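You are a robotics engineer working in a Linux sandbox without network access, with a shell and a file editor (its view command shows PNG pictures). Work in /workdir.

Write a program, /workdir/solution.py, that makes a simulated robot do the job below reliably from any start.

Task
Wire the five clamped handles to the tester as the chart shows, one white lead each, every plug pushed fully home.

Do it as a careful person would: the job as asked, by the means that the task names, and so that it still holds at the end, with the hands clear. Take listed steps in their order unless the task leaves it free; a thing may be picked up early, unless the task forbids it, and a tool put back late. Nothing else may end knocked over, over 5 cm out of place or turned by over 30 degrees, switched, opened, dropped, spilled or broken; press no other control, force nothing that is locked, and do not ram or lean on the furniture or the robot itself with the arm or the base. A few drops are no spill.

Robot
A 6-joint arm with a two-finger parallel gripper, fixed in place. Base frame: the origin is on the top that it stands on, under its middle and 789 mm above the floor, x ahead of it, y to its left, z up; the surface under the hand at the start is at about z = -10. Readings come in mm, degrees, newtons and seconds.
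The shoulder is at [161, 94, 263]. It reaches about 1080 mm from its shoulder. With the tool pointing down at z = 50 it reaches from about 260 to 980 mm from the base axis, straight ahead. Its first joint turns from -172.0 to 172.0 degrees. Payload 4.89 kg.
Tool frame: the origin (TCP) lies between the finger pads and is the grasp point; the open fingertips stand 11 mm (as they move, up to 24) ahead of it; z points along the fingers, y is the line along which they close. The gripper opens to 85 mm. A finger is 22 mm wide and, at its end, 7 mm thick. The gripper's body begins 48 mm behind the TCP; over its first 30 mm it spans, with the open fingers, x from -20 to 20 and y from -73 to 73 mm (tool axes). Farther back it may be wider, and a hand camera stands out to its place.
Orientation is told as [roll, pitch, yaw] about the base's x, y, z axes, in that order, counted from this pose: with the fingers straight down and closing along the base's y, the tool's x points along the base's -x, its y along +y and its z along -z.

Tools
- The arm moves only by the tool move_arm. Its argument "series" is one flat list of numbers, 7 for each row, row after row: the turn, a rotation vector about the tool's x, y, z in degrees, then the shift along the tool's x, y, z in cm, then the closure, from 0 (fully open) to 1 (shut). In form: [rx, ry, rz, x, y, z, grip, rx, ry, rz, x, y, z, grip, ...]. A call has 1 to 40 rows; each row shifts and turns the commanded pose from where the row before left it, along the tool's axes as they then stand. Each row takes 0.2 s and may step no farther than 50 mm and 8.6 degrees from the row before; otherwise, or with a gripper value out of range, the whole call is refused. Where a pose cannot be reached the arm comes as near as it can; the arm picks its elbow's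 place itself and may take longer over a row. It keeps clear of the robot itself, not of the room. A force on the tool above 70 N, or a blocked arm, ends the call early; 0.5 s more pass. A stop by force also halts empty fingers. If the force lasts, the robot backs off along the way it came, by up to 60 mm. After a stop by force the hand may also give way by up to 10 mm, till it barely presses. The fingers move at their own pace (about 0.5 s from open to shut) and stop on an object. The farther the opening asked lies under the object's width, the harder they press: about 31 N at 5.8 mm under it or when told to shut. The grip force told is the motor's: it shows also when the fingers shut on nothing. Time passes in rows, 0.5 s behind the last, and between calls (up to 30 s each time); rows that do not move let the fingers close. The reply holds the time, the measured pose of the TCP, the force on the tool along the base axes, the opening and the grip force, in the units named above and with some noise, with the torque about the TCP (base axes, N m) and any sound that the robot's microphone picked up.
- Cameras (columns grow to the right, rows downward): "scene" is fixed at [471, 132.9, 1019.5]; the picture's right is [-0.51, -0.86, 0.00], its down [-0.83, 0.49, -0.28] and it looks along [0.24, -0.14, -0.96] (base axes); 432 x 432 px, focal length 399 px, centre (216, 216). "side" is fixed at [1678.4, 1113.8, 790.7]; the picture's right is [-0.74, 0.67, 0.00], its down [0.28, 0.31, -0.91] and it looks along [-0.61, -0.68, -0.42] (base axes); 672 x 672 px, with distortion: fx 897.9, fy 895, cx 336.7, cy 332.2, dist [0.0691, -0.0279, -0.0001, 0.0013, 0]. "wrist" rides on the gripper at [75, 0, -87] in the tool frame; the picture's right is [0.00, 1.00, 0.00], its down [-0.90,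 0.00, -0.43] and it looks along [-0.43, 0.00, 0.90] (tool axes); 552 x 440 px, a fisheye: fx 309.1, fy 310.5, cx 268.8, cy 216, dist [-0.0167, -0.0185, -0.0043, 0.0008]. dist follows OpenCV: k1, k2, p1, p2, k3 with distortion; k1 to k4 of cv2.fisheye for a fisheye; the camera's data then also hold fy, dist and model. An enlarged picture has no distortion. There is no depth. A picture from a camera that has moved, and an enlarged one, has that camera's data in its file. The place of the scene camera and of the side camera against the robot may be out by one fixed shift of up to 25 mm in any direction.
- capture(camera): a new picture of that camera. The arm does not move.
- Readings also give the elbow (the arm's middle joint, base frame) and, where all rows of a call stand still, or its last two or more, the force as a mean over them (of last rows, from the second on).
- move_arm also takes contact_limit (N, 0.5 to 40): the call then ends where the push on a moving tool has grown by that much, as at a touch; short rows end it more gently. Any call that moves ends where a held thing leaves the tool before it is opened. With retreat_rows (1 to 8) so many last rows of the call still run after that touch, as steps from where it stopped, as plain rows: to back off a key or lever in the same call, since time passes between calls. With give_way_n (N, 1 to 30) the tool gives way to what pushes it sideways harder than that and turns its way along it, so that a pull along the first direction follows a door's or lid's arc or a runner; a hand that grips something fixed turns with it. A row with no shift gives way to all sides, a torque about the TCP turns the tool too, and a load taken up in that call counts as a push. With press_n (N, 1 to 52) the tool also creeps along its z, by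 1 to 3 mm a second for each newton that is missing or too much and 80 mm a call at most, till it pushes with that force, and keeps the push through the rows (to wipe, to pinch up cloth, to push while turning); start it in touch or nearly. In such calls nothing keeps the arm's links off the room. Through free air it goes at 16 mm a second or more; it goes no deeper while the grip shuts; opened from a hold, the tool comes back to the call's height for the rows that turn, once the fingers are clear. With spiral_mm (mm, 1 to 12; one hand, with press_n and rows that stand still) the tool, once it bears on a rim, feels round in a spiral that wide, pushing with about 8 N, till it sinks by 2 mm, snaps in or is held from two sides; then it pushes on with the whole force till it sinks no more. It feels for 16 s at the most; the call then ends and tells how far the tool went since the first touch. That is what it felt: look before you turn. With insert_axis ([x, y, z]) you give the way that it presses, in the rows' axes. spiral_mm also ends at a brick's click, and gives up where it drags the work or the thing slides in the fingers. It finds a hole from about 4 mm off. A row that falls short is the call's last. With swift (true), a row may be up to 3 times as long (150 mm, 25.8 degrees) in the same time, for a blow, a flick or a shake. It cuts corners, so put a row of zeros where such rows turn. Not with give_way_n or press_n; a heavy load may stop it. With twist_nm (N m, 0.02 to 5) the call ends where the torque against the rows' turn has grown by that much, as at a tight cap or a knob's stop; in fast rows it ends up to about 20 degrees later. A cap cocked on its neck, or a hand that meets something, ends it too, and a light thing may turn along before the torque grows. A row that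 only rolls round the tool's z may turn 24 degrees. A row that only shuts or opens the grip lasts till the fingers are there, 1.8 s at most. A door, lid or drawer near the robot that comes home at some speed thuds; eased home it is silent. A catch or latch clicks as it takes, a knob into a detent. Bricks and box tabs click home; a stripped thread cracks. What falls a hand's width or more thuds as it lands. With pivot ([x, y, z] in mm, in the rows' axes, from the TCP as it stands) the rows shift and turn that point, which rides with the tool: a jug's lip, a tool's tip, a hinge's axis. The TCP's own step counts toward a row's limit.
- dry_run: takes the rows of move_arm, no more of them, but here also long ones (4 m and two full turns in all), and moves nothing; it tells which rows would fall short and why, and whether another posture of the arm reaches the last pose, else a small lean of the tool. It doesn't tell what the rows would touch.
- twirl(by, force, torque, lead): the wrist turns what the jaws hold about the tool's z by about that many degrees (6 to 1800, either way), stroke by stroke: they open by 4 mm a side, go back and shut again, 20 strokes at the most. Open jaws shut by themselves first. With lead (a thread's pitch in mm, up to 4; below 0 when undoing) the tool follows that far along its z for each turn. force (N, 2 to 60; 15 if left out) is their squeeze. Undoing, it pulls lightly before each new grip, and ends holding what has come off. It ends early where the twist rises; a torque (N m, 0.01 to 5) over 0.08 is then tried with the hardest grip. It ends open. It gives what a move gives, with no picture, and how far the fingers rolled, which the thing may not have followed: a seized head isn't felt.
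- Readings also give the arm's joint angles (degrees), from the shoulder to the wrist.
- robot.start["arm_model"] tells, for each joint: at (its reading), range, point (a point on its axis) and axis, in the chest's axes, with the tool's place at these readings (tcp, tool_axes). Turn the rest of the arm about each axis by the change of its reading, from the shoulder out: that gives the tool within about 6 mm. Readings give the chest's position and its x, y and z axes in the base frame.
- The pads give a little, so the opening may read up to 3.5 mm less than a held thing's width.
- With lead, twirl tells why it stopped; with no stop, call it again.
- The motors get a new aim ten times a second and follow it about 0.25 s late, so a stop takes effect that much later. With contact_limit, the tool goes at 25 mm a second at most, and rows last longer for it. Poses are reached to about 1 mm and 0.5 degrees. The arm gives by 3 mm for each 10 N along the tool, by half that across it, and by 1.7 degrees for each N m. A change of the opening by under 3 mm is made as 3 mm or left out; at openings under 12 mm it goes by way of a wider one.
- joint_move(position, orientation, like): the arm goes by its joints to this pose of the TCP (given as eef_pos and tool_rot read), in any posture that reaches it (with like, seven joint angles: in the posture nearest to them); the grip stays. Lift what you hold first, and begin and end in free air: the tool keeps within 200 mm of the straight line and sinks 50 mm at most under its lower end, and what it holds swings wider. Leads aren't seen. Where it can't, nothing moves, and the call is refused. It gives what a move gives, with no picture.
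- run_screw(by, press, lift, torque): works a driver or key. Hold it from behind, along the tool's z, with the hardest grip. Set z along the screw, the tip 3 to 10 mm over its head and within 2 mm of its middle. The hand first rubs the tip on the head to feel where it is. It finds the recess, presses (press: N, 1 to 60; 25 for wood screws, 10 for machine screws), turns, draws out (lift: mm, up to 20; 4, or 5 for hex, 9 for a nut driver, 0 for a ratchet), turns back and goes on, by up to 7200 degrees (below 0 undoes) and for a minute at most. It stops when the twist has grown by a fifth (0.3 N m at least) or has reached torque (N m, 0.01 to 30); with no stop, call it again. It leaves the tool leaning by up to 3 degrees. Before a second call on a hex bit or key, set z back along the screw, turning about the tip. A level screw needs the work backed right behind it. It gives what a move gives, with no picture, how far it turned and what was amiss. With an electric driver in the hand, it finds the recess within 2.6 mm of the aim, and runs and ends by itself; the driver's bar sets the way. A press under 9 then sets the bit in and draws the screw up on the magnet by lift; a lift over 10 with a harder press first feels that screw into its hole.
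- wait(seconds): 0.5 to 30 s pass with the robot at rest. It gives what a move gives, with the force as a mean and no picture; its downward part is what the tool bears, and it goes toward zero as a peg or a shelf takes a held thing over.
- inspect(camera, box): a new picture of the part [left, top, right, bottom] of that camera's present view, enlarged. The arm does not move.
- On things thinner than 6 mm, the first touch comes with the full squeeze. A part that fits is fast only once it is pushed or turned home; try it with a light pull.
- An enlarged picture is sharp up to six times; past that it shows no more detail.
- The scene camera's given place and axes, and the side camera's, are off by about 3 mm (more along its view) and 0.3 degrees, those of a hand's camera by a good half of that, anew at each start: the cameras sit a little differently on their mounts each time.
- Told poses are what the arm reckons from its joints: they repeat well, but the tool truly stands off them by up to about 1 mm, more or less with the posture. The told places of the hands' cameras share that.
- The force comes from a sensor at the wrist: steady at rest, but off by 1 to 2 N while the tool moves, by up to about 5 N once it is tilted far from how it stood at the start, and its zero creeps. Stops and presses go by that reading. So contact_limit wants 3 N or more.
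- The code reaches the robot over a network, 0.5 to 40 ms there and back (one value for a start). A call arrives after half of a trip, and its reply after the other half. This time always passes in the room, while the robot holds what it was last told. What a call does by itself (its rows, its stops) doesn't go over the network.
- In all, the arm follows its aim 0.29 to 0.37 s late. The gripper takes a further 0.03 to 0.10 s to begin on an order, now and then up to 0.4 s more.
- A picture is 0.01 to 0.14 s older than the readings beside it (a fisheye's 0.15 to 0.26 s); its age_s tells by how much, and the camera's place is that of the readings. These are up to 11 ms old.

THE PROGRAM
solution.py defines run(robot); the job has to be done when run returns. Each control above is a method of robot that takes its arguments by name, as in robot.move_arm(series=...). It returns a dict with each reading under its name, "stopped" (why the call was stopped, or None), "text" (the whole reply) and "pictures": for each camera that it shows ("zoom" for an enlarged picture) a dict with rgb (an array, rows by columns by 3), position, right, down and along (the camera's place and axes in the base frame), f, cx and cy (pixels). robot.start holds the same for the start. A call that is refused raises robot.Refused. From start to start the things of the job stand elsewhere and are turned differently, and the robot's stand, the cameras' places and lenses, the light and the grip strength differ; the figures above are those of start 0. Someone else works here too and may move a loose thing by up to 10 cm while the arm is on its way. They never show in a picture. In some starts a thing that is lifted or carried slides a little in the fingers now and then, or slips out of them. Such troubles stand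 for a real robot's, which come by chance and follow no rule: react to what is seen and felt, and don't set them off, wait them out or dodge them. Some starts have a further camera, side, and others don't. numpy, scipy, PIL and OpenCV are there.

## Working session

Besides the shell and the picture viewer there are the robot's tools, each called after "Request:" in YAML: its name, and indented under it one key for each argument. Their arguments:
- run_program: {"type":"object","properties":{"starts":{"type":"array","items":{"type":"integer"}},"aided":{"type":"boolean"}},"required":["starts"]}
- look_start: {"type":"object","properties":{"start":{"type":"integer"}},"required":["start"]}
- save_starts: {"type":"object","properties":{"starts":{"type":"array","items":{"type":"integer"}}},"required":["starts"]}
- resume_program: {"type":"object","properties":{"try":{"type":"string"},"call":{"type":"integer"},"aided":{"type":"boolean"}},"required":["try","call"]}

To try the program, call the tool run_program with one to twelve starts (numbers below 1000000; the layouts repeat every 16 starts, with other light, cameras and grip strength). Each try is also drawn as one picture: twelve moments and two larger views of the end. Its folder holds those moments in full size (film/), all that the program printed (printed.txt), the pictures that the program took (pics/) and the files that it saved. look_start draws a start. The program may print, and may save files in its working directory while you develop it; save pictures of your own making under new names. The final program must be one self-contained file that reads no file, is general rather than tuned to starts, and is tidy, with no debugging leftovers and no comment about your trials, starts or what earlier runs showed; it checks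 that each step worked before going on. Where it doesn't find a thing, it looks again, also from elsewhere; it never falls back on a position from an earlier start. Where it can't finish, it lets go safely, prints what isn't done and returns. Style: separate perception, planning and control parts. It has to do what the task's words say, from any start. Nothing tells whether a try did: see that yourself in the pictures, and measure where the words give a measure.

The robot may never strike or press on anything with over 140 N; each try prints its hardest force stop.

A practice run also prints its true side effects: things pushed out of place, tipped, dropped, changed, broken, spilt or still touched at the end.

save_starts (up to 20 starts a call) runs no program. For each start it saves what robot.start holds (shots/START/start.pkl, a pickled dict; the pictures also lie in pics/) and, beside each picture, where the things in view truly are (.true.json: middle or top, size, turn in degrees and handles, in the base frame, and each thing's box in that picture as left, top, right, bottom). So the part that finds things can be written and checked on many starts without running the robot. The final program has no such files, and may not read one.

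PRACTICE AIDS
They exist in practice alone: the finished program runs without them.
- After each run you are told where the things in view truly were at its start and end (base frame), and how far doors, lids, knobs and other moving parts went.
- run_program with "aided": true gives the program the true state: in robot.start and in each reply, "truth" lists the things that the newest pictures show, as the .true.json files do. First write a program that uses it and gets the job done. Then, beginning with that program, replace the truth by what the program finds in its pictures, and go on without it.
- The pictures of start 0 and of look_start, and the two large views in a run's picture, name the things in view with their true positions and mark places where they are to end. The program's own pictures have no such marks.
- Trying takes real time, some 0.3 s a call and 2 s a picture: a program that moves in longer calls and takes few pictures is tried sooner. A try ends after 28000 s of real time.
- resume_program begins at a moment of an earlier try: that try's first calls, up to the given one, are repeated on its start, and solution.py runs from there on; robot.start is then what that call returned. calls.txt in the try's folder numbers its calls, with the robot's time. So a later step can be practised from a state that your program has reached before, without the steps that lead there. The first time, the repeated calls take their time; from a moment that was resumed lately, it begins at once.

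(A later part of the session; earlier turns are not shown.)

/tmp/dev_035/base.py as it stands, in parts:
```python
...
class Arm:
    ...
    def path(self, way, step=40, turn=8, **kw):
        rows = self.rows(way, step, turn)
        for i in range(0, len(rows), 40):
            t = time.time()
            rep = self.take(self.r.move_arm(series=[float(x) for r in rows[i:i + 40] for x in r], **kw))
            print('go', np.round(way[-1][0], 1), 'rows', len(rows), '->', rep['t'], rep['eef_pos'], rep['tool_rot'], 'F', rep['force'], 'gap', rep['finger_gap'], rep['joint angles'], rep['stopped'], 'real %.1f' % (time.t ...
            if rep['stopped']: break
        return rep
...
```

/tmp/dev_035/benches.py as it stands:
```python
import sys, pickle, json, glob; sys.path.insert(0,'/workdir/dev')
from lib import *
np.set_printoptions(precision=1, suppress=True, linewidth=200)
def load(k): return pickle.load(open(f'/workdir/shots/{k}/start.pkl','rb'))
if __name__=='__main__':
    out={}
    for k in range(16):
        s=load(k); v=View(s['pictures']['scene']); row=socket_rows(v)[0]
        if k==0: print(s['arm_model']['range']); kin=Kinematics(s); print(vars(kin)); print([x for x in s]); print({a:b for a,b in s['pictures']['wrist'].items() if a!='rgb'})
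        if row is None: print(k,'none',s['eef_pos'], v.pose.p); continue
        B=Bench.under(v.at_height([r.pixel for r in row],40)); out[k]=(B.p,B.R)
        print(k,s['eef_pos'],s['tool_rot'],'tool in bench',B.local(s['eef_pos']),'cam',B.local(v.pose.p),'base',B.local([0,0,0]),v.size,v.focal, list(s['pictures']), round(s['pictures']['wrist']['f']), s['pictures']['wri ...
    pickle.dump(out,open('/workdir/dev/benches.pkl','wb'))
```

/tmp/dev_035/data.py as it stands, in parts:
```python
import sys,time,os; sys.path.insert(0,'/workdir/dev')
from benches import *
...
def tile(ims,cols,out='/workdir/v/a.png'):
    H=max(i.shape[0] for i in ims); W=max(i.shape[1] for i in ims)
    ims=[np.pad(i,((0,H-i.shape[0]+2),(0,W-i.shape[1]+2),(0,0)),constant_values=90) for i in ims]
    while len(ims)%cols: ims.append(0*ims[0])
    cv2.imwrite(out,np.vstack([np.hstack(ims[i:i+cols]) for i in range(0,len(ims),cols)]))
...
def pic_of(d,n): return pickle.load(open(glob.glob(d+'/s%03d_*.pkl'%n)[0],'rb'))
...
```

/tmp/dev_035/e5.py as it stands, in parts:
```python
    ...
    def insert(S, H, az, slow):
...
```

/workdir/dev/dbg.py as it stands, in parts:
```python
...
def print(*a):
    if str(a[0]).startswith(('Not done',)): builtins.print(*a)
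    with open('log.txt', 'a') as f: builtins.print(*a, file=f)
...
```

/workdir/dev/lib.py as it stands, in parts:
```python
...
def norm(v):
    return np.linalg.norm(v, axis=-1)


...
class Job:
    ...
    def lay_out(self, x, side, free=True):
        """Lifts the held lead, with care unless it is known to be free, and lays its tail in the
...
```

```bash
cd /workdir && sed -n '/^class Routes/,$p' dev/p5b_grasp.py; sed -n '1,60p' dev/p5b_grasp.py
```

```text
class Routes:
    """Plans where a held plug goes. Stations are (x, y, z, heading, dip) of the plug in bench
    coordinates; at a dip of 90 the pin points down and the hand is on the heading's side."""

    def __init__(self, space, held):
        self.space, self.bench, self.held = space, space.bench, held
        self.droop = 90 - angle_between(held.R[:, 0], UP)       # the dip under an upright hand

    def tool(self, x, y, z, angle, dip=0.0):
        plug = Pose(np.array([x, y, z], float), turn(UP, angle) @ turn([0, 1, 0], dip))
        return self.bench.carrying(plug).carrying(self.held.inverse())

    def best(self, start, options, ample=False):
        """The rows of the roomiest of several lists of tool poses, the earlier preferred; None
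        if none leaves room, or ample room where that is asked for."""
        best, most = None, -np.inf
        for rank, stations in enumerate(options):
            fixed, cords = self.space.room(stations, PLUG_WIDTH)
            if fixed.min() < 0 or (ample and (fixed.min() < 9 or cords.min() < 6)):
                continue
            rows = self.space.sweep([start] + stations, 30.0)
            fixed, cords = self.space.room(rows, PLUG_WIDTH)
            merit = (np.minimum(fixed, 20).mean() + min(fixed.min(), 8)
                     + np.minimum(cords, 30).mean() / 2 - rank / 4)
            if fixed.min() >= 0 and merit > most:
                best, most = rows, merit
        return best

    def aloft(self, start):
        """Draws a lead out and up until it hangs over the lane."""
        x = np.clip(self.bench.local(start.p)[0], -240, 210)
        outward = np.cross(level(start.p), UP)
        uprights = [turn(UP, yaw) @ axes_from(-UP, start.R[:, 0]) for yaw in (0, 30, -30)]
        return self.best(start, [
            [Pose(self.bench.world([x, LANE + 5, 150]), upright),
             Pose(self.bench.world([x, LANE - 15, HANGING + 20]), turn(outward, lean) @ upright)]
            for upright in uprights for lean in (0, 15, 30, 45)])

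    def round_edge(self, start):
        """Lifts a lead out in front of the bench, where a dangling tail cannot hook under the
        edge, and brings it back over the lane."""
        x = np.clip(self.bench.local(start.p)[0] - 60, -240, 100)
        return self.best(start, [
            [Pose(self.bench.world([x, y, z]), start.R)
             for y, z in ((out, 260), (out, HANGING + 20), (LANE, HANGING + 20))]
            for out in (FRONT + 90, FRONT + 60, FRONT + 30)])

    def lay_tail(self, start, x, y, side):
        """Sets the tail of a hanging lead down at this place and draws it along the lane, with
        the pin towards the front edge (side 1) or the tester (side -1). The plug is turned that
        way while the lead still hangs, so that the cord is not twisted."""
        sag = 0.9 * max(self.droop, -25)

        def stations(angle):
            u, v, _ = [x, y, 0] + 55 * heading(angle)
            end = LANE + 3 + 22 * side
            return [self.tool(*station, self.droop) for station in (
                (u, v, HANGING, angle),
                (u, v, 350 - sag, angle),
                (x + 130, (v + end) / 2, 295 - sag, angle),
                (x + 230, end, 190 - sag / 2, 70 * side))]

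        return self.best(start, [stations(side * angle) for angle in (40, 55, 70)])

    def to_lane(self, start, x, berths):
        """Takes a plug over a place in the lane where there is room to set it down, as clear of
        the wired cords and as level as can be."""
        for ample, shifts in ((True, (0, 25, -25)), (False, (0, 25, 50, -25))):
            for dip, ahead in itertools.product((0, self.droop / 2, self.droop), shifts):
                options = [[self.tool(x + ahead, y, z, angle, dip) for z in (30, 20, 7)]
                           for y, angle in berths]
                rows = self.best(start, options, ample)
                if rows:
                    return rows[:-1]
        return None

    def to_port(self, start, port):
        """Comes to the port along the row, so that the cord trails clear of it."""
        x, y, z = self.bench.local(port) + (PIN_END + HOVER) * UP
        return self.best(start, [
            [self.tool(x - 45, 70, 190, angle, self.droop), self.tool(x - 45, 5, 140, angle, 80),
             self.tool(x - 30, y, z + 5, angle, 90), self.tool(x, y, z, angle, 90)]
            for angle in (80, 90, 70, 100)])

    def to_handle(self, start, port, handle):
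        """Up in front of the wired leads, over them, and to the handle from behind."""
        x, y, z = self.bench.local(handle) + (PIN_END + HOVER) * UP
        origin = self.bench.local(port)[0]
        options = []
        for angle, height in itertools.product((-90, -80, -100, -70, -60), (290, 320)):
            back_x, back_y, _ = [x, y, 0] + 20 * heading(angle)
            options.append([self.tool(origin - 60, 80, 200, -100),
                            self.tool((origin + x) / 2, -10, 330, angle, 45),
                            self.tool(back_x, back_y, height, angle, 90),
                            self.tool(back_x, back_y, z + 5, angle, 90),
                            self.tool(x, y, z, angle, 90)])
        return self.best(start, options)


def way_out(tool, held):
    """Rows that take the open fingers off a seated plug and out from under its cord."""
    outward = unit(level(tool.carrying(held).R[:, 2]))
    return [tool.shifted(by * outward + 0.5 * by * UP) for by in (8, 20, 40, 65)]


def other_leads(plug, plugs):
    """The plugs that do not belong to this one's lead, as far as that can be told."""
    others = [other for other in plugs if other not in (plug, plug.partner)]
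    ends = [other for other in others if not other.partner and other.cord_length()
            + norm(other.cord[-1] - plug.cord[-1]) + plug.cord_length() < 440]
    return [other for other in others if plug.partner or ends != [other]]


def lane_places(bench, port, plugs):
    """Places along the lane for a port's lead, clear of other leads: for its tail and its head
    while it is taken anew, and for its tail while it is plugged in. That last one lies far off,
    since a slack cord gets under the plug."""
    clutter = np.vstack([np.zeros((0, 3))] + [[plug.p, *plug.cord] for plug in plugs])
    (x, y, _), at = bench.local(clutter).T, bench.local(port)[0]
    x = x[(y > 55) & (np.abs(x) > 165)]
    low, high = max(x[x < 0], default=-450.0), min(x[x >= 0], default=250.0)
    head = min(max(at + 70, low + 350), high - 50, 150)
    tails = np.clip([head - 290, at - 255], min(max(low + 70, LANE_END), -100), -100)
    return tails[0], max(head, -60), tails[1]


# ---- grasps and routes ---------------------------------------------------------------

OPENING = 26.0
WIDE_OPENING = 44.0     # a plug that turns as it is let go cannot wedge in this
SLANT = 45.0            # a plug is plugged in with the fingers at this angle to its pin
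LANE = 110.0            # leads are laid out along this line in front of the tester
LANE_END = -360.0       # and no nearer to the robot than this
HOVER = 12.0            # a pin is brought this close over its socket before it is aimed
HANGING = 430.0         # held this high, a lead hangs free
# Where across the lane, and under which headings, a lead's first and second plug are put down.
HEAD_BERTHS = [(LANE + out, angle) for angle in (-55, -75, -40) for out in (-8, 2, 12)]
TAIL_BERTHS = [(LANE + out, angle) for angle in (-140, -120, -160) for out in (7, 15, -3)]
NEAR_HALF = ((-480, -115), (25, FRONT))
FAR_HALF = ((-25, -150), (434, FRONT))


def spread(bench, area, count=9):
    """A grid of points over an area of the top."""
    xs, ys = np.linspace(*area, count).T
    return bench.world([(x, y, PLUG_WIDTH / 2) for x in xs for y in ys])


def open_ground(bench, area):
    """Points of an area where leads can lie."""
    points = spread(bench, area, 12)
    x, y, _ = bench.local(points).T
    return points[(np.abs(x) > 175) | (y > 60)]


def fingers_at(pitch, lean=0.0, opening=OPENING):
    """The tool's pose, in the frame of a lying plug, with the fingers round its body and their
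    lowest corner on the top. They point ahead by pitch and sideways by lean."""
    axes = turn([1, 0, 0], lean) @ turn([0, 1, 0], -pitch) @ np.diag([1.0, -1.0, -1.0])
    corners = np.array([(x, y * (opening / 2 + 7), FINGER_TIP) for x in (-11, 11) for y in (-1, 1)])
    grip = np.array([-11 * np.clip(pitch / SLANT, -1, 1), 0.0, FINGER_TIP])
    tool = pose_with(grip, ORIGIN.p, axes)
    return tool.shifted(-UP * (tool.world(corners)[:, 2].min() + PLUG_WIDTH / 2))


@dataclass
class Sighting:
    """A plug with the map that shows it, and the other plugs on that map."""
    top: TopMap
    plug: Plug
    others: list

    @classmethod
    def all_on(cls, top):
        plugs = top.plugs()
        return [cls(top, plug, [other for other in plugs if other is not plug]) for plug in plugs]

    def recalling(self, earlier):
        """This sighting with those plugs of an earlier one added that are now out of sight."""
        hidden = [old for old in earlier.others
                  if all(norm(old.p - plug.p) > 9 for plug in [self.plug] + self.others)]
        return Sighting(self.top, self.plug, self.others + hidden)

    def beside(self, hold, width):
        """Points on the other plugs' bodies, and points on anything at all, on either side of a
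        thing that runs along the hold's x."""
```

```bash
cd /workdir && cat > /tmp/fe.py <<'E'
import glob,re,numpy as np
out=[]
for f in sorted(glob.glob('runs/03[2-4]_*/log.txt')+glob.glob('runs/040_*/log.txt')):
    tail=None
    for l in open(f):
        m=re.search(r'<lay_out.*tail \[\s*(-?[\d.]+)\s+(-?[\d.]+)',l)
        if m: tail=np.array([float(m[1]),float(m[2])]); first=True
        m=re.search(r'<find_free_end @(\d+) P\((-?\d+),(-?\d+) h(-?\d+) c(\d+)',l)
        if m:
            d=np.linalg.norm(tail-[int(m[2]),int(m[3])]); out.append((round(d),f.split('/')[1],m[1],first,int(m[5]))); first=False
        if '<find_free_end' in l and 'None' in l: print(f,l.strip())
out.sort(reverse=True); print(len(out)); print(out[:22])
E
python3 /tmp/fe.py
```

```text
runs/034_start300005/log.txt <find_free_end @579 None  cpu1.1
175
[(356, '040_start73', '251', True, 168), (296, '034_start1001', '304', False, 3), (277, '034_start74', '94', False, 3), (209, '034_start74', '518', False, 3), (194, '034_start74', '536', False, 15), (154, '034_start20003', '76', False, 18), (150, '033_start69', '64', True, 36), (138, '034_start20003', '532', False, 171), (117, '034_start74', '727', False, 9), (105, '034_start74', '648', False, 6), (104, '033_start69', '251', True, 48), (93, '034_start20003', '513', True, 171), (93, '033_start76', '273', True, 57), (83, '034_start300005', '424', False, 60), (65, '033_start71', '175', True, 249), (58, '034_start1001', '333', True, 90), (55, '034_start1001', '92', False, 216), (49, '040_start78', '392', True, 228), (48, '033_start74', '188', False, 24), (44, '034_start300005', '554', True, 54), (41, '034_start1001', '422', True, 186), (38, '033_start71', '259', True, 84)]
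```

```bash
cd /workdir && grep -n "SETBACK\|force on the tool\|stopped" runs/040_start104/log.txt | cut -c1-220 | head -20; cat dev/c.sh
```

```text
27:      #23 t38.9 r37 n14 4.0 [-399.6  115.9   26.2] F [-0.3 -0.2 -0.3] g 25.5 J6 135.6 stopped in row 12: touch
42:      #32 t84.5 r130 n12 4.0 [134.7 116.7  26.8] F [-1.3 -0.   0.7] g 12.0 J6 -142.3 stopped in row 12: touch
52:      #43 t96.9 r146 n15 4.0 [112.5 112.5  26.1] F [0.1 0.6 2.2] g 26.4 J6 -168.1 stopped in row 14: touch
69:      #54 t124.2 r204 n9 4.0 [121.6  10.1  85.7] F [1.  0.2 1.1] g 12.0 J6 99.9 stopped in row 7: touch
70:      #55 t135.7 r226 n2  [120.1  11.6  78.7] F [0.9 0.4 1. ] g 12.0 J6 100.8 the tool went since the first touch: [0.0, 1.9, -7.0] heard: snap stopped in row 2: it sank and bears again, or is held from two sides
94:      #72 t155.7 r251 n14 4.0 [-70.1 107.   25.6] F [-0.5 -0.1  0.6] g 26.4 J6 18.6 stopped in row 12: touch
107:      #81 t190.3 r320 n9 4.0 [  59.3 -115.4  214.5] F [-1.7  0.4  1.5] g 16.5 J6 -148.4 stopped in row 8: touch
108:      #82 t200.9 r336 n2  [  59.5 -114.9  210.6] F [-2.5  0.   1.6] g 16.5 J6 -148.3 the tool went since the first touch: [0.6, 0.4, -3.9] stopped in row 2: it sank and bears again, or is held from two sides
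139:      #105 t235.6 r375 n14 4.0 [-241.4   62.3   23.7] F [-0.5  0.5  0.8] g 26.4 J6 63.3 stopped in row 12: touch
154:      #114 t276.9 r460 n12 4.0 [129.2 101.2  24.7] F [-0.5  0.3  0.9] g 12.0 J6 -133.1 stopped in row 12: touch
164:      #125 t288.1 r472 n14 4.0 [120.3 111.9  25.9] F [0.9 0.7 1.9] g 25.5 J6 -133.3 stopped in row 12: touch
182:      #137 t314.9 r535 n9 4.0 [62.7 15.6 86.2] F [ 0.7 -0.4  1.1] g 12.0 J6 100.3 stopped in row 8: touch
183:      #138 t321.6 r546 n2  [61.7 15.2 82.7] F [ 1.1 -0.3  2.2] g 12.0 J6 103.8 the tool went since the first touch: [-1.1, 0.4, -3.5] stopped in row 2: it sank and bears again, or is held from two sides
210:      #158 t346.0 r575 n14 4.0 [-199.2  103.2   25.8] F [-1.  -0.2  1.1] g 25.5 J6 5.0 stopped in row 12: touch
223:      #167 t383.4 r648 n9 4.0 [ -60.1 -121.1  215.1] F [-1.   0.3  1.3] g 12.0 J6 -149.9 stopped in row 7: touch
253:      #188 t431.6 r715 n15 4.0 [184.5 111.2  25.8] F [-0.5  0.5  1.6] g 25.5 J6 94.6 stopped in row 13: touch
268:      #197 t461.1 r774 n12 4.0 [ 97.7 119.5  26.6] F [-0.5 -0.2  1.2] g 12.0 J6 -150.7 stopped in row 12: touch
278:      #208 t473.2 r787 n14 4.0 [ 83.  131.5  24.4] F [1.2 0.3 2.5] g 25.5 J6 -167.2 stopped in row 13: touch
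304:      #228 t545.5 r933 n9 4.0 [ 3.3 19.3 86.2] F [ 0.7 -0.3  1.4] g 16.8 J6 102.1 stopped in row 7: touch
305:      #229 t557.3 r963 n2  [ 3.3 23.3 81.8] F [-0.6  0.   0.5] g 12.0 J6 101.4 the tool went since the first touch: [3.0, 2.6, -4.4] stopped in row 2: it sank and bears again, or is held from two sides
#!/bin/bash
# c.sh RUN START FROM TO : log lines between two call numbers
awk -v a=$3 -v b=$4 '{ if (match($0,/[#@][0-9]+/)) n=substr($0,RSTART+1,RLENGTH-1)+0; if (n>=a && n<=b) print }' /workdir/runs/$1_start$2/log.txt | grep -v '^ *\[' | sed 's/^ *//; s/ r[0-9]* / /; s/  */ /g' | cut -c1-${W:-170} | head -${N:-60}
```

```bash
cd /workdir && grep -n "SETBACK\|let_go" runs/040_start104/log.txt | cut -c1-160; n=$(grep "SETBACK" runs/040_start104/log.txt | tail -1 | sed 's/.*@\([0-9]*\).*/\1/'); grep -n "70 N\|above" runs/040_start104/log.txt | cut -c1-250
```

```text
347: ><let_go @262 None  
361:  !!SETBACK lay_out @272 the arm stopped: stopped in row 6: the force on the tool changed by as much as was asked; the commanded pose now lies on the row's 
367: ><let_go @278 None  
```

```bash
cd /workdir && N=60 W=260 dev/c.sh 040 104 259 284
```

```text
#259 t599.3 n4 [ 13.2 79.8 108.5] F [ 0. -1.3 0.8] g 24.3 J6 109.1
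><plug_in @259 (Pose([ 418.6 -510.5 67.5] 136.0) Pose([-1.8 0. 25.5] 45.9)) 
><connect_port @259 (Pose([ 418.6 -510.5 67.5] 136.0) Pose([-1.8 0. 25.5] 45.9)) 
<gap_over_port @260 0.00 
<ring_width @260 25.10 
Trying again: the cord lies under the plug.
#261 t600.2 n1 [ 13.2 79.8 108.2] F [ 0.1 -0.6 0.6] g 24.3 J6 109.0
#262 t601.5 n3 [ 16.6 97.9 140.6] F [0.1 0.2 0.2] g 24.3 J6 110.9
><let_go @262 None 
#263 t602.8 n3 [ 13.4 79.9 108. ] F [0.2 0.4 0.9] g 24.3 J6 109.0
#264 t606.9 n7 10.0 [ 2.2 16.3 75.6] F [0.6 1.3 1.3] g 24.3 J6 101.3
#265 t608.0 n1 [ 2.4 16.4 75.7] F [1.4 0.9 1. ] g 12.0 J6 101.3
#266 t609.3 n3 [ 2.4 16.3 76. ] F [ 1.7 -2.2 -8.2] g 12.0 J6 101.2
#267 t610.5 n3 [ 2.4 16.2 76.9] F [ 2.4 -2.2 -11.3] g 12.0 J6 101.1
#268 t611.8 n3 [ 3.1 17.5 84.3] F [ 0.3 0.5 -0.2] g 12.0 J6 101.5 heard: pop
#269 t613.0 n3 [ 3.8 18.6 86.9] F [ 0.4 -0.1 0.1] g 12.0 J6 101.7
#270 t614.1 n2 [ 3.9 18.5 86.9] F [0.4 0. 0.1] g 12.0 J6 101.7
#271 t615.2 n2 [ 3.5 18.7 98.6] F [-0.2 0.4 -0.3] g 12.0 J6 101.6
><unplug @271 True 
>connect_port @271
>lay_out @271
#272 t619.7 n17 10.0 [ 5. 89.5 140. ] F [ 1.1 -4.2 1. ] g 12.0 J6 92.7 stopped in row 6: touch
!!SETBACK lay_out @272 the arm stopped: stopped in row 6: the force on the tool changed by as much as was asked; the commanded pose now lies on the row's line, as far along as the tool got
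Trying again: the arm stopped: stopped in row 6: the force on the tool changed by as much as was asked; the commanded pose now lies on the row's line, as far along as the tool got.
#275 t621.4 n5 [ 3.7 36.3 107.2] F [0.1 0.7 0.2] g 12.0 J6 100.0
#276 t624.2 n8 [ 33.4 84.1 106. ] F [ -3.9 -16.4 9.1] g 12.0 J6 92.5 stopped in row 7: the force on the tool passed its limit at 92 N (the readings are from after the stop)
#277 t627.0 n1 [ 34.1 78.8 110.8] F [ 0.7 -5.1 1.1] g 44.4 J6 91.9
#278 t628.2 n3 [ 33.5 86.9 141.7] F [ 4.2 -11.9 -3.2] g 44.4 J6 92.7
><let_go @278 None 
>pick_loose_lead @278
#279 t631.1 n10 [226.5 -23.6 307.2] F [-0.6 0.2 0.1] g 26.4 J6 102.3
<look_over @281 (P(313,65 h82 c348+) P(362,118 h88 c348+) P(402,117 h88 c309+) P(323,-20 h91 c390+)) 
#282 t635.6 n16 [-279.3 -14.1 310.5] F [-0.7 -0.2 0.6] g 26.4 J6 48.6
<look_over @284 (P(-174,70 h153 c207)) 
```

```bash
cd /workdir && ls runs/040_start104/ | grep -E "s2[2-7]" ; cat > /tmp/v1.py <<'E'
import sys; sys.path.insert(0,'/workdir/dev')
from data import *
d='/workdir/runs/'+sys.argv[1]; size=int(sys.argv[2]); cols=int(sys.argv[3])
ims=[]
for n in sys.argv[4:]:
    im=pic_of(d,int(n))['rgb'][...,::-1].copy(); s=size/max(im.shape[:2]); im=cv2.resize(im,None,fx=s,fy=s,interpolation=cv2.INTER_AREA); cv2.putText(im,n,(4,14),0,0.5,(0,0,255)); ims.append(im)
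tile(ims,cols)
E
python3 /tmp/v1.py 040_start104 480 3 $(ls runs/040_start104/ | grep -E "s2(2[2-9]|[3-7]).*pkl$" | sed 's/s\([0-9]*\).*/\1/')
```

```text
s221_wrist_tail_miss.pkl
s224_wrist_tail_miss.pkl
s226_wrist_plug_in.pkl
s226_wrist_plug_in.pkl.arg
s260_wrist_wire.pkl
s260_wrist_wire.pkl.gap
s273_side_overview.pkl
s274_scene_overview.pkl
```

View /workdir/v/a.png

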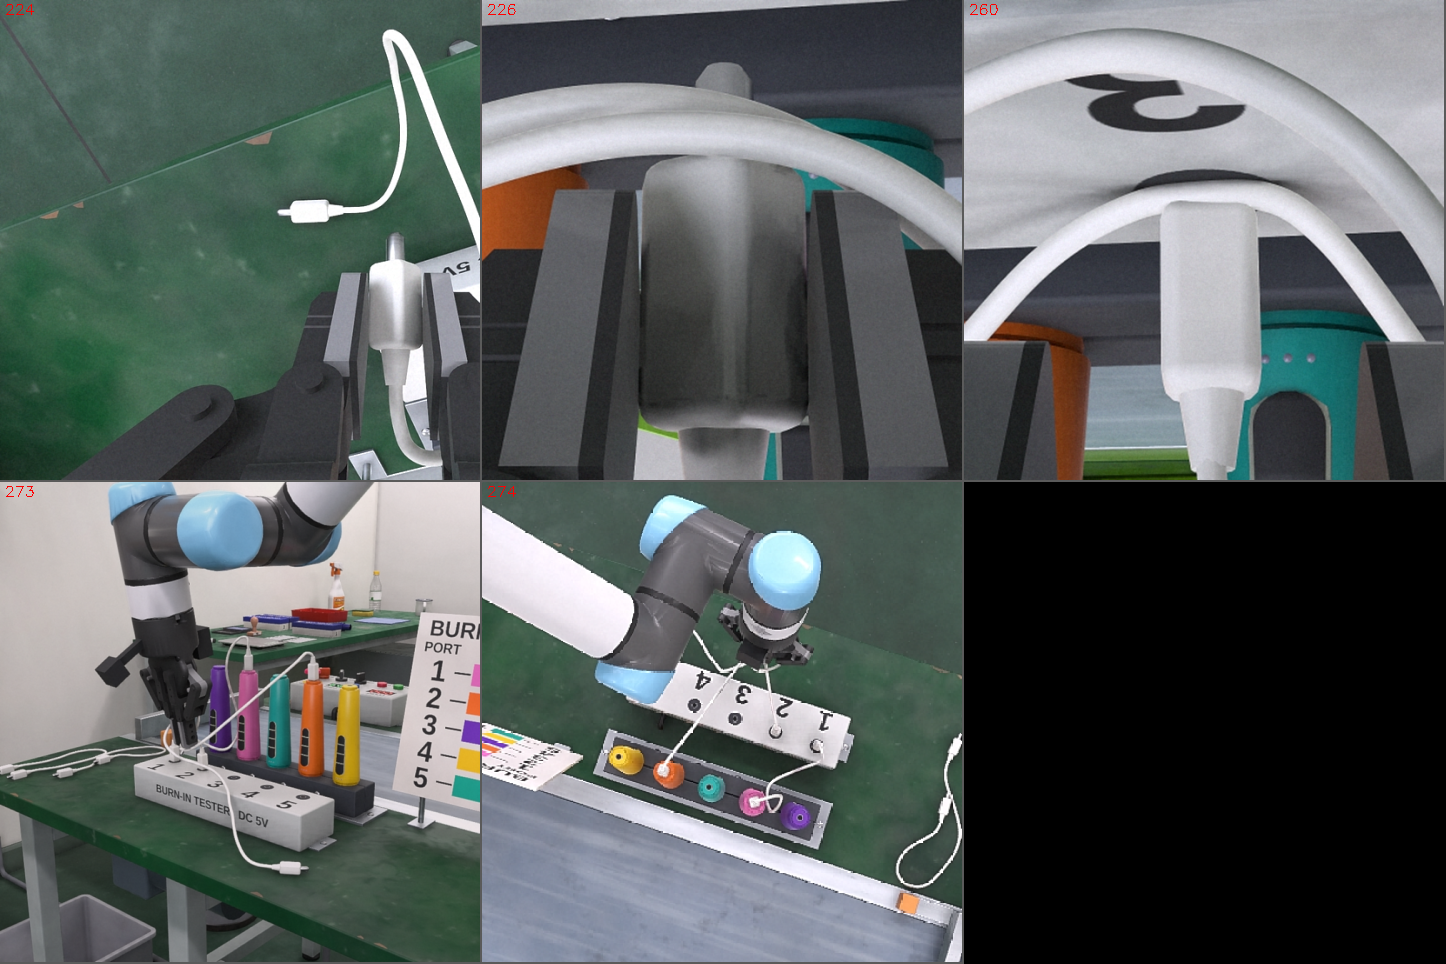

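```bash
cd /workdir && for s in 73 78; do echo == $s; grep -E "Port . is|ring_width|SETBACK|<lay_out" runs/040_start$s/log.txt | sed 's/^ *//' | cut -c1-100; ls runs/040_start$s | grep overview | tr '\n' ' '; done
```

```text
== 73
<lay_out @30  x-142 side -1 tail [-129.6   96.8] 
<lay_out @50  x-135 side 1 tail [-141.6   93.6] 
<ring_width @63 18.70  
Port 1 is wired.
<lay_out @125  x-160 side -1 tail [-146.4  111.2] 
<lay_out @147  x-195 side 1 tail [-155.4   98.7] 
<ring_width @160 18.70  
Port 2 is wired.
<lay_out @226  x-255 side 1 tail [-134.6   58.5] 
<ring_width @242 18.60  
Port 3 is wired.
<lay_out @305  x-280 side -1 tail [-299.5   90.5] 
<lay_out @325  x-315 side 1 tail [-275.6   92.2] 
<ring_width @340 7.90  
<lay_out @356  x-315 side 1 tail [-305.1  111.2] 
<ring_width @376 7.60  
<lay_out @392  x-315 side 1 tail [-310.3  114.4] 
<ring_width @410 23.10  
<lay_out @426  x-315 side 1 tail [-304.   111.8] 
<ring_width @441 20.70  
Port 4 is wired.
<lay_out @497  x-340 side -1 tail [-316.1  102.1] 
<lay_out @525  x-360 side 1 tail [-326.   104.2] 
<ring_width @538 18.80  
Port 5 is wired.
== 78
<lay_out @29  x-135 side 1 tail [-128.7  103.1] 
<ring_width @48 18.60  
Port 1 is wired.
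<lay_out @94  x-160 side -1 tail [-155.5   97.1] 
<lay_out @114  x-195 side 1 tail [-213.1   89.3] 
<ring_width @131 18.60  
Port 2 is wired.
<lay_out @185  x-255 side 1 tail [-292.4  105.8] 
<ring_width @202 18.60  
Port 3 is wired.
<lay_out @248  x-280 side -1 tail [-330.8   77.3] 
<lay_out @268  x-315 side 1 tail [-297.3   90.5] 
<ring_width @288 8.10  
<lay_out @304  x-315 side 1 tail [-319.   111.1] 
<ring_width @331 22.90  
<lay_out @348  x-315 side 1 tail [-317.   117.8] 
<ring_width @389 17.90  
Port 4 is wired.
<lay_out @434  x-340 side -1 tail [-289.4  111. ] 
<lay_out @454  x-360 side 1 tail [-367.5   97.2] 
<ring_width @468 18.70  
Port 5 is wired.
```

```bash
cd /workdir && cat > /tmp/v2.py <<'E'
import sys; sys.path.insert(0,'/workdir/dev')
from data import *
size=int(sys.argv[1]); cols=int(sys.argv[2])
ims=[]
for n in sys.argv[3:]:
    if '_' in n: d='/workdir/runs/'+n; continue
    im=pic_of(d,int(n))['rgb'][...,::-1].copy(); s=size/max(im.shape[:2]); im=cv2.resize(im,None,fx=s,fy=s,interpolation=cv2.INTER_AREA); cv2.putText(im,d.split('start')[1]+' '+n,(4,14),0,0.5,(0,0,255)); ims.append(im)
tile(ims,cols)
E
ls runs/040_start73 | grep -E "s3(2[5-9]|[3-7]).*pkl$|s4[0-5].*pkl$" | tr '\n' ' '; echo; ls runs/040_start78 | grep -E "s2[6-9].*pkl$|s3.*pkl$" | tr '\n' ' '; ls runs/040_start73/film
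```

```text
s325_wrist_tail_miss.pkl s327_wrist_plug_in.pkl s340_wrist_wire.pkl s354_wrist_tail_miss.pkl s356_wrist_tail_miss.pkl s358_wrist_plug_in.pkl s376_wrist_wire.pkl s410_wrist_wire.pkl s424_wrist_tail_miss.pkl s426_wrist_tail_miss.pkl s428_wrist_plug_in.pkl s441_wrist_wire.pkl s443_wrist_look_over.pkl s444_wrist_look_over.pkl s446_wrist_pick.pkl s447_wrist_pick.pkl s459_wrist_regrip.pkl 
s268_wrist_tail_miss.pkl s270_wrist_plug_in.pkl s288_wrist_wire.pkl s302_wrist_tail_miss.pkl s304_wrist_tail_miss.pkl s306_wrist_plug_in.pkl s331_wrist_wire.pkl s346_wrist_tail_miss.pkl s348_wrist_tail_miss.pkl s350_wrist_plug_in.pkl s389_wrist_wire.pkl s391_wrist_look_over.pkl s392_wrist_look_over.pkl s394_wrist_pick.pkl s395_wrist_pick.pkl 00_0s.png
01_37s.png
02_81s.png
03_125s.png
04_158s.png
05_268s.png
06_334s.png
07_493s.png
08_641s.png
09_896s.png
10_1072s.png
11_1228s.png
```

```bash
cd /workdir && python3 /tmp/v2.py 400 4 040_start73 327 340 428 441 443 444 040_start78 270 288 350 389 391 392
```

```text
(no output)
```

View /workdir/v/a.png

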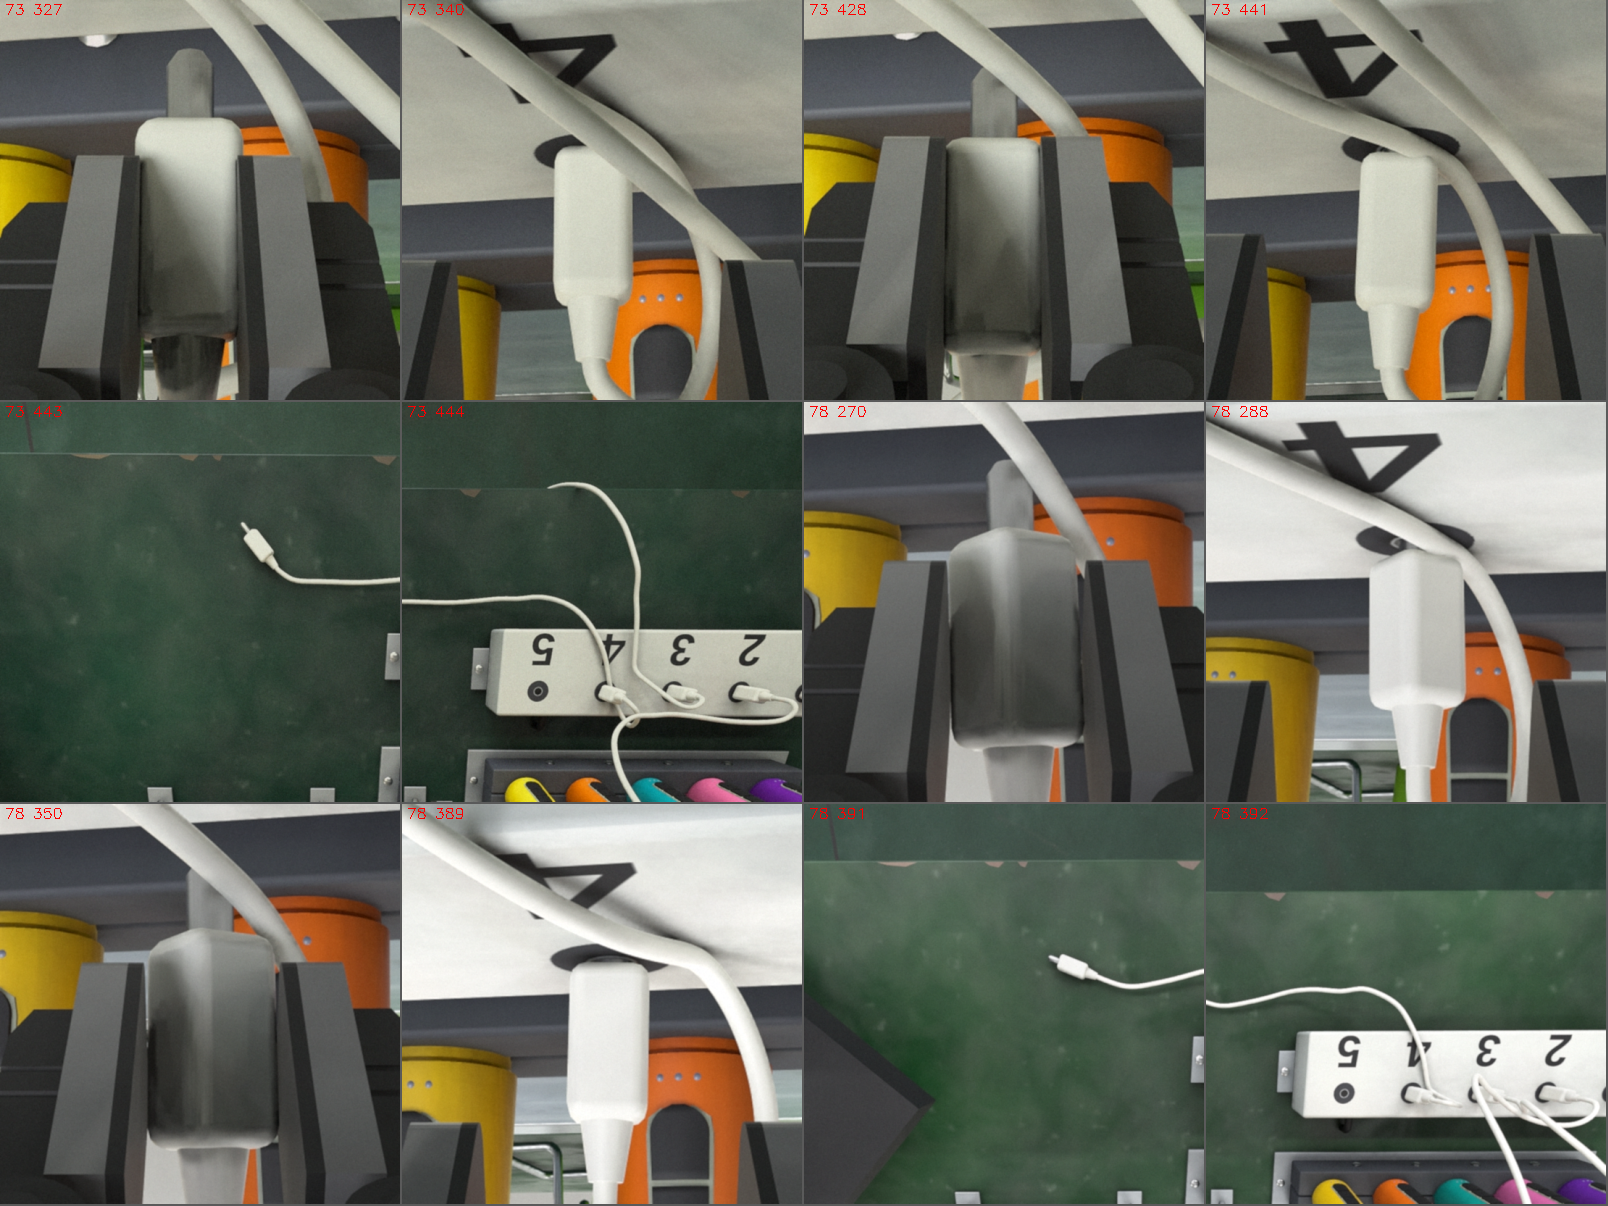

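```bash
cd /workdir; cat dev/x3b.py; sed -n '268,272p' runs/040_start78/calls.txt | cut -c1-160; N=20 W=200 dev/c.sh 040 78 266 274;  N=20 W=200 dev/c.sh 040 73 325 330; N=20 W=200 dev/c.sh 040 104 224 229
```

```text
def run(robot):
    np.set_printoptions(precision=1, suppress=True)
    r = robot.wait(seconds=0.5)
    w = robot.capture(camera='wrist')
    st = dict(r); st['pictures'] = w['pictures']
    class R:
        start = st; Refused = robot.Refused; move_arm = robot.move_arm; inspect = robot.inspect
    arm = Arm(R); arm.opening = 0; cam = HandCamera(R, arm)
    ports = np.linspace([768., -137, 43.6], [530, -108, 43.6], 5)
    space = Workspace(Kinematics(KIN), Bench.under(ports)); bench = space.bench
    held = Pose(np.array([2., 0, 21.7]), axes_from([0.7, 0, -0.7], [0.7, 0, 0.7]))
    rows = Routes(space, held).lay_tail(arm.aim, -120, 80, 1)
    v = View(robot.capture(camera='side')['pictures']['side']); u, w = v.project(bench.world([-60, 150, 100])); h = 170
    def look():
        robot.inspect(camera='side', box=[int(u - h), int(w - h), int(u + h), int(w + h)]); cam.close_up(arm.pose.carrying(held))
    look(); print(bench.local(arm.pose.p), arm.gap)
    for i, q in enumerate(rows):
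        s = arm.follow([q]); print(i, bench.local(q.p), s, arm.force, arm.gap)
        if i % 3 == 2: look()
        if s: break

MODEL={'at': [-10.56, 2.15, 0.0, 107.06, 109.27, 90.02, -10.64], 'range': [[-170.0, 170.0], [-95.0, 112.0], [0.0, 0.0], [2.0, 164.0], [-66.0, 273.0], [-170.0, 170.0], [-175.0, 175.0]], 'point': [[60.0, 0.0, 0.0], [85.3, 135.7, 0.0], [85.3, 135.7, 0.0], [77.0, 4.0, 424.7], [440.9, -63.9, 295.7], [464.1, 61.0, 295.7], [562.5, 42.6, 195.8]], 'axis': [[0.0, 0.0, 1.0], [0.1833, 0.9831, 0.0], [0.0, 0.0, 0.0], [0.1833, 0.9831, 0.0], [-0.1833, -0.9831, 0.0], [-0.9831, 0.1833, -0.001], [0.0009, -0.0005, -1.0]], 'slides': [False, False, False, False, False, False, False], 'tcp': [562.7, 42.5, 53.8], 'tool_axes': [[-1.0, -0.0014, -0.0009], [-0.0014, 1.0, -0.0006], [0.0009, -0.0005, -1.0]]}
KIN={"arm_model":MODEL,"chest position":[0.1, -0.1, 263.1]}
268 628.0 s inspect
269 631.6 s move_arm
270 631.6 s inspect
271 633.1 s move_arm
272 635.0 s move_arm
#266 t625.6 n40 [-205.4 142.2 297.5] F [-0.5 -0.2 -0.3] g 16.8 J6 130.0
#267 t628.0 n9 [-84.2 137.1 197.5] F [-0.6 -0.3 -0.1] g 16.8 J6 101.9
<tail_miss @268 [ 17.5 -19.5] aim [-314.8 110. ] 
<lay_out @268 x-315 side 1 tail [-297.3 90.5] 
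#269 t631.6 n14 [-56.3 19.9 99.1] F [-0.8 -2.1 1.2] g 16.8 J6 103.2
>plug_in @269
<plug_advance @270 (0.80 0.40) 
#271 t633.1 n3 [-56.1 19.8 91.8] F [-0.3 -1.8 1.8] g 16.8 J6 103.2
#272 t635.0 n9 4.0 [-56. 19.7 85.4] F [ 0.6 -2.1 1.2] g 16.8 J6 103.1 stopped in row 7: touch
#273 t652.3 n2 [-56.6 18.4 82.6] F [ 7.2 -4.3 4.2] g 16.8 J6 106.2 the tool went since the first touch: [-1.6, -0.3, -2.7]
><find_socket @273 ([-1.5 -1. 1.8] [[ 0.6 0.5 -0.6]
#274 t653.6 n3 [-56.3 18.2 82.6] F [ 4.9 0.1 15.9] g 16.8 J6 103.2
<tail_miss @325 [ 39.3 -17.8] aim [-314.9 110. ] 
<lay_out @325 x-315 side 1 tail [-275.6 92.2] 
#326 t713.8 n14 [-56.6 16.3 101.2] F [-1.8 0.8 2. ] g 12.0 J6 114.9
>plug_in @326
<plug_advance @327 (0.70 0.66) 
#328 t715.3 n3 [-57.4 15.9 93.6] F [-2. 0.3 2.8] g 12.0 J6 114.9
#329 t716.6 n3 [-56.3 15.4 94.4] F [-1.9 -0.1 2.3] g 12.0 J6 114.8
#330 t717.9 n3 [-57.6 15.9 94.1] F [-1.3 -0.1 1.9] g 12.0 J6 115.3
<tail_miss @224 [84.7 4. ] aim [-335. 100.5] 
<lay_out @224 x-255 side 1 tail [-170.3 114. ] 
#225 t542.0 n15 [ 3.7 18. 100.2] F [0.3 1.2 0.6] g 16.8 J6 102.0
>plug_in @225
<plug_advance @226 (-0.50 0.40) 
#227 t543.5 n3 [ 3.2 19.6 92.2] F [0.4 0.5 0.7] g 16.8 J6 102.2
#228 t545.5 n9 4.0 [ 3.3 19.3 86.2] F [ 0.7 -0.3 1.4] g 16.8 J6 102.1 stopped in row 7: touch
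#229 t557.3 n2 [ 3.3 23.3 81.8] F [-0.6 0. 0.5] g 12.0 J6 101.4 the tool went since the first touch: [3.0, 2.6, -4.4] stopped in row 2: it sank and bears again, or is held from two sides
><find_socket @229 ([0.6 0. 0.7] [[ 0.6 0.5 -0.6]
```

```bash
cd /workdir && cat dev/p5_plan.py
```

```text
class Workspace:
    """Knows what the arm must keep clear of, and finds ways through it."""

    STUB = 58.0         # a wired cord stands upright to this height over its sockets
    LOOP = 320.0        # and what lies between those points is no longer than this

    def __init__(self, kinematics, bench):
        self.kinematics, self.bench = kinematics, bench
        self.fixtures = bench.fixtures()
        self.plugs = []
        self.cords = np.zeros((0, 3))
        self.stubs = np.zeros((0, 2, 3))

    def distance(self, points):
        """How far points are from the fixed things."""
        return np.min([box.distance(points) for box in self.fixtures + self.plugs], axis=0)

    def add_lead(self, port, handle):
        """Notes a wired lead: its plugs, and the likely arch of its cord."""
        self.plugs += [Box(Pose(socket, self.bench.R), (-4, -4, 0), (4, 4, 35))
                       for socket in (port, handle)]
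        share = np.linspace(0, 1, 9)[:, None]
        arch = np.linspace(port, handle, 9) + (30 + 320 * share * (1 - share)) * UP
        self.cords = np.vstack([self.cords, arch])
        self.stubs = np.vstack([self.stubs, [[port, handle]] + self.STUB * UP])

    def among_loops(self, poses, opening):
        """For each pose: how deep the hand is in the space that a wired cord can bulge into."""
        balls = hand_balls(opening)
        hand = np.array([pose.world(balls[:, :3]) for pose in poses])
        detour = norm(hand[:, :, None, None] - self.stubs).sum(-1)
        return np.max((self.LOOP - detour) / 1.6 + balls[:, 3:], axis=(1, 2), initial=0)

    def cord_space(self):
        if not len(self.cords):
            return []
        cords = self.bench.local(self.cords)
        return [Box(self.bench, cords.min(0) - 30, cords.max(0) + 30)]

    def room(self, poses, opening):
        """For each pose: the room to spare from fixed things, from the robot itself and from
        the joints' ends (under 0: not allowed), and the room from plugged-in cords."""
        places, axes = np.array([q.p for q in poses]), np.array([q.R for q in poses])
        joints, wrist, forearm, trunk = self.kinematics.solve(places, axes)
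        low, high = self.kinematics.limits.T
        play = np.minimum(joints - np.maximum(low + 4, [-180, -90, 16, -90, 20, -180]),
                          np.minimum(high - 4, [180, 120, 153, 240, 158, 180]) - joints)
        hand = np.tile(hand_balls(opening), (len(poses), 1, 1))
        hand[..., :3] = places[:, None] + hand[..., :3] @ axes.transpose(0, 2, 1)
        arm = np.concatenate([wrist, forearm, trunk[:, :9]], axis=1)

        def apart(a, b):
            return (norm(a[:, :, None, :3] - b[:, None, :, :3])
                    - a[:, :, None, 3] - b[:, None, :, 3]).min((1, 2))

        fixed = np.min([3 * play.min(1), apart(hand, forearm[:, 2:]) - 4,
                        apart(hand, trunk) - 15, apart(wrist[:, :5], trunk) - 25,
                        (self.distance(hand[..., :3]) - 1.15 * hand[..., 3]).min(1),
                        (self.distance(arm[..., :3]) - arm[..., 3]).min(1) - 8], axis=0)
        if not len(self.cords):
            return fixed, np.full(len(poses), 500.0)
        cords = np.pad(self.cords, ((0, 0), (0, 1)))[None]
        return fixed, apart(np.concatenate([hand, wrist, forearm[:, :8]], axis=1), cords)

    def sweep(self, stations, step):
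        """Rows through the stations' places. The fingers' direction changes evenly between
        stations, and so does the last joint, which therefore never runs into its ends."""
        def rolls(poses):
            return self.kinematics.solve(np.array([q.p for q in poses]),
                                         np.array([q.R for q in poses]))[0][:, 5]

        rows = []
        for a, b in zip(stations, stations[1:]):
            first, last = rolls([a, b])
            count = int(max(norm(b.p - a.p) / step, norm(a.turn_to(b)) / 8)) + 1
            while True:
                shares = np.arange(1, count + 1) / count
                leg = [Pose(a.p + s * (b.p - a.p),
                            axes_from((1 - s) * a.R[:, 2] + s * b.R[:, 2], [1, 0, 0]))
                       for s in shares]
                wanted = first + shares * (last - first)
                leg = [Pose(q.p, q.R @ turn(UP, miss)) for q, miss in zip(leg, wanted - rolls(leg))]
                widest = max(norm(q.turn_to(r)) for q, r in zip([a] + leg, leg))
                if widest < 8.4 or count > 150:
                    break
                count = int(count * widest / 8.2) + 1
            rows += leg
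        return rows

    def way(self, start, goal, opening, step=45.0):
        """A clear way as rows: straight if it can be, else by a rise. None if there is none."""
        ends = self.room([start, goal], opening)
        if ends[0][1] < 0:
            return None
        best, least = None, np.inf
        heights = [None] + [self.bench.p[2] + z for z in (120, 200, 290, 350, 420)]
        for height, aside in itertools.product(heights, (0, 1, 2)):
            stations = [start, goal]
            if height is not None:
                stations[1:1] = [self.within_reach(q.shifted(UP * (height - q.p[2])))
                                 for q in (start, goal) if q.p[2] < height - 5]
            if aside:
                at = 1 + (height is not None and start.p[2] < height - 5)
                leg = self.sweep(stations[at - 1:at + 1], 45.0)
                middle = leg[len(leg) // 2]
                place = self.bench.local(middle.p)
                place[:2] = np.clip(place[0], -170, 120), (place[1], 130)[aside - 1]
                stations.insert(at, Pose(self.bench.world(place), axes_from(-UP, middle.R[:, 0])))
            length = sum(norm(a.p - b.p) for a, b in zip(stations, stations[1:]))
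            if length >= least:
                continue
            rows = self.sweep(stations, 20.0)
            fixed, cords = self.room(rows, opening)
            if fixed.min() < min(0, ends[0].min() - 1):
                continue
            away = np.array([[norm(q.p - end.p) for end in (start, goal)] for q in rows])
            tight = np.minimum((ends[0] + 0.2 * away).min(1), 18) - fixed
            brush = np.minimum((ends[1] + 0.2 * away).min(1), 35) - cords
            strides = norm(np.diff([q.p for q in [start] + rows], axis=0))
            cost = (length + 40 * max(tight.max(), 0) + 25 * max(brush.max(), 0)
                    + strides @ (self.among_loops(rows, opening) / 18) ** 2)
            if cost < least:
                best, least = stations, cost
        return best and self.sweep(best, step)

    def within_reach(self, pose):
        """The pose, drawn in towards the robot as far as the arm's length demands."""
        inward = -unit(level(pose.p))
        poses = [pose.shifted(inward * by) for by in range(0, 200, 10)]
        joints = self.kinematics.solve(np.array([q.p for q in poses]),
                                       np.array([q.R for q in poses]))[0]
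        return poses[int(np.argmax(joints[:, 2] > 22))]

    def viewpoints(self, points, distance, opening, start, used=()):
        """Tool poses that show the points from above, the best first: those that hide few of
        them, need little turning from the start and differ from the used poses."""
        target = points.mean(0)
        sight = turn([0, 1, 0], -CLEAR_SIGHT)[:, 2]
        overhead = self.bench.R @ TOOL_DOWN @ turn([0, 1, 0], CLEAR_SIGHT)
        poses, costs = [], []
        for tilt, side in [(0, 0), *itertools.product((12, 24, 36), range(0, 360, 45))]:
            lean = turn(self.bench.R @ heading(side), tilt)
            for yaw in range(0, 360, 30):
                axes = lean @ turn(UP, yaw) @ overhead
                poses.append(pose_with(CAMERA_MOUNT.p + distance * sight, target, axes))
                costs.append((tilt / 12) ** 2)
        fixed, cords = self.room(poses, opening)
        costs = np.array(costs) + self.among_loops(poses, opening) / 10
        screens, ranked = self.fixtures + self.cord_space(), []
        for pose, cost, spare in zip(poses, costs, np.minimum(fixed, cords - 15)):
            if spare < 12:
                continue
            camera = pose.carrying(CAMERA_MOUNT)
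            local = camera.local(points)
            hidden = np.any([box.hides(camera.p, points)
                             for box in screens + hand_screens(pose, opening)], axis=0)
            hidden |= np.any(np.abs(local[:, :2]) > local[:, 2:] * [1.0, 0.72], axis=1)
            alike = sum(max(0, 1 - norm(camera.p - old.world(CAMERA_MOUNT.p)) / (0.4 * distance))
                        for old in used)
            ranked.append((cost + 60 * hidden.mean() + 20 * alike + norm(start.turn_to(pose)) / 60,
                           len(ranked), pose))
        return [pose for *_, pose in sorted(ranked)]
```

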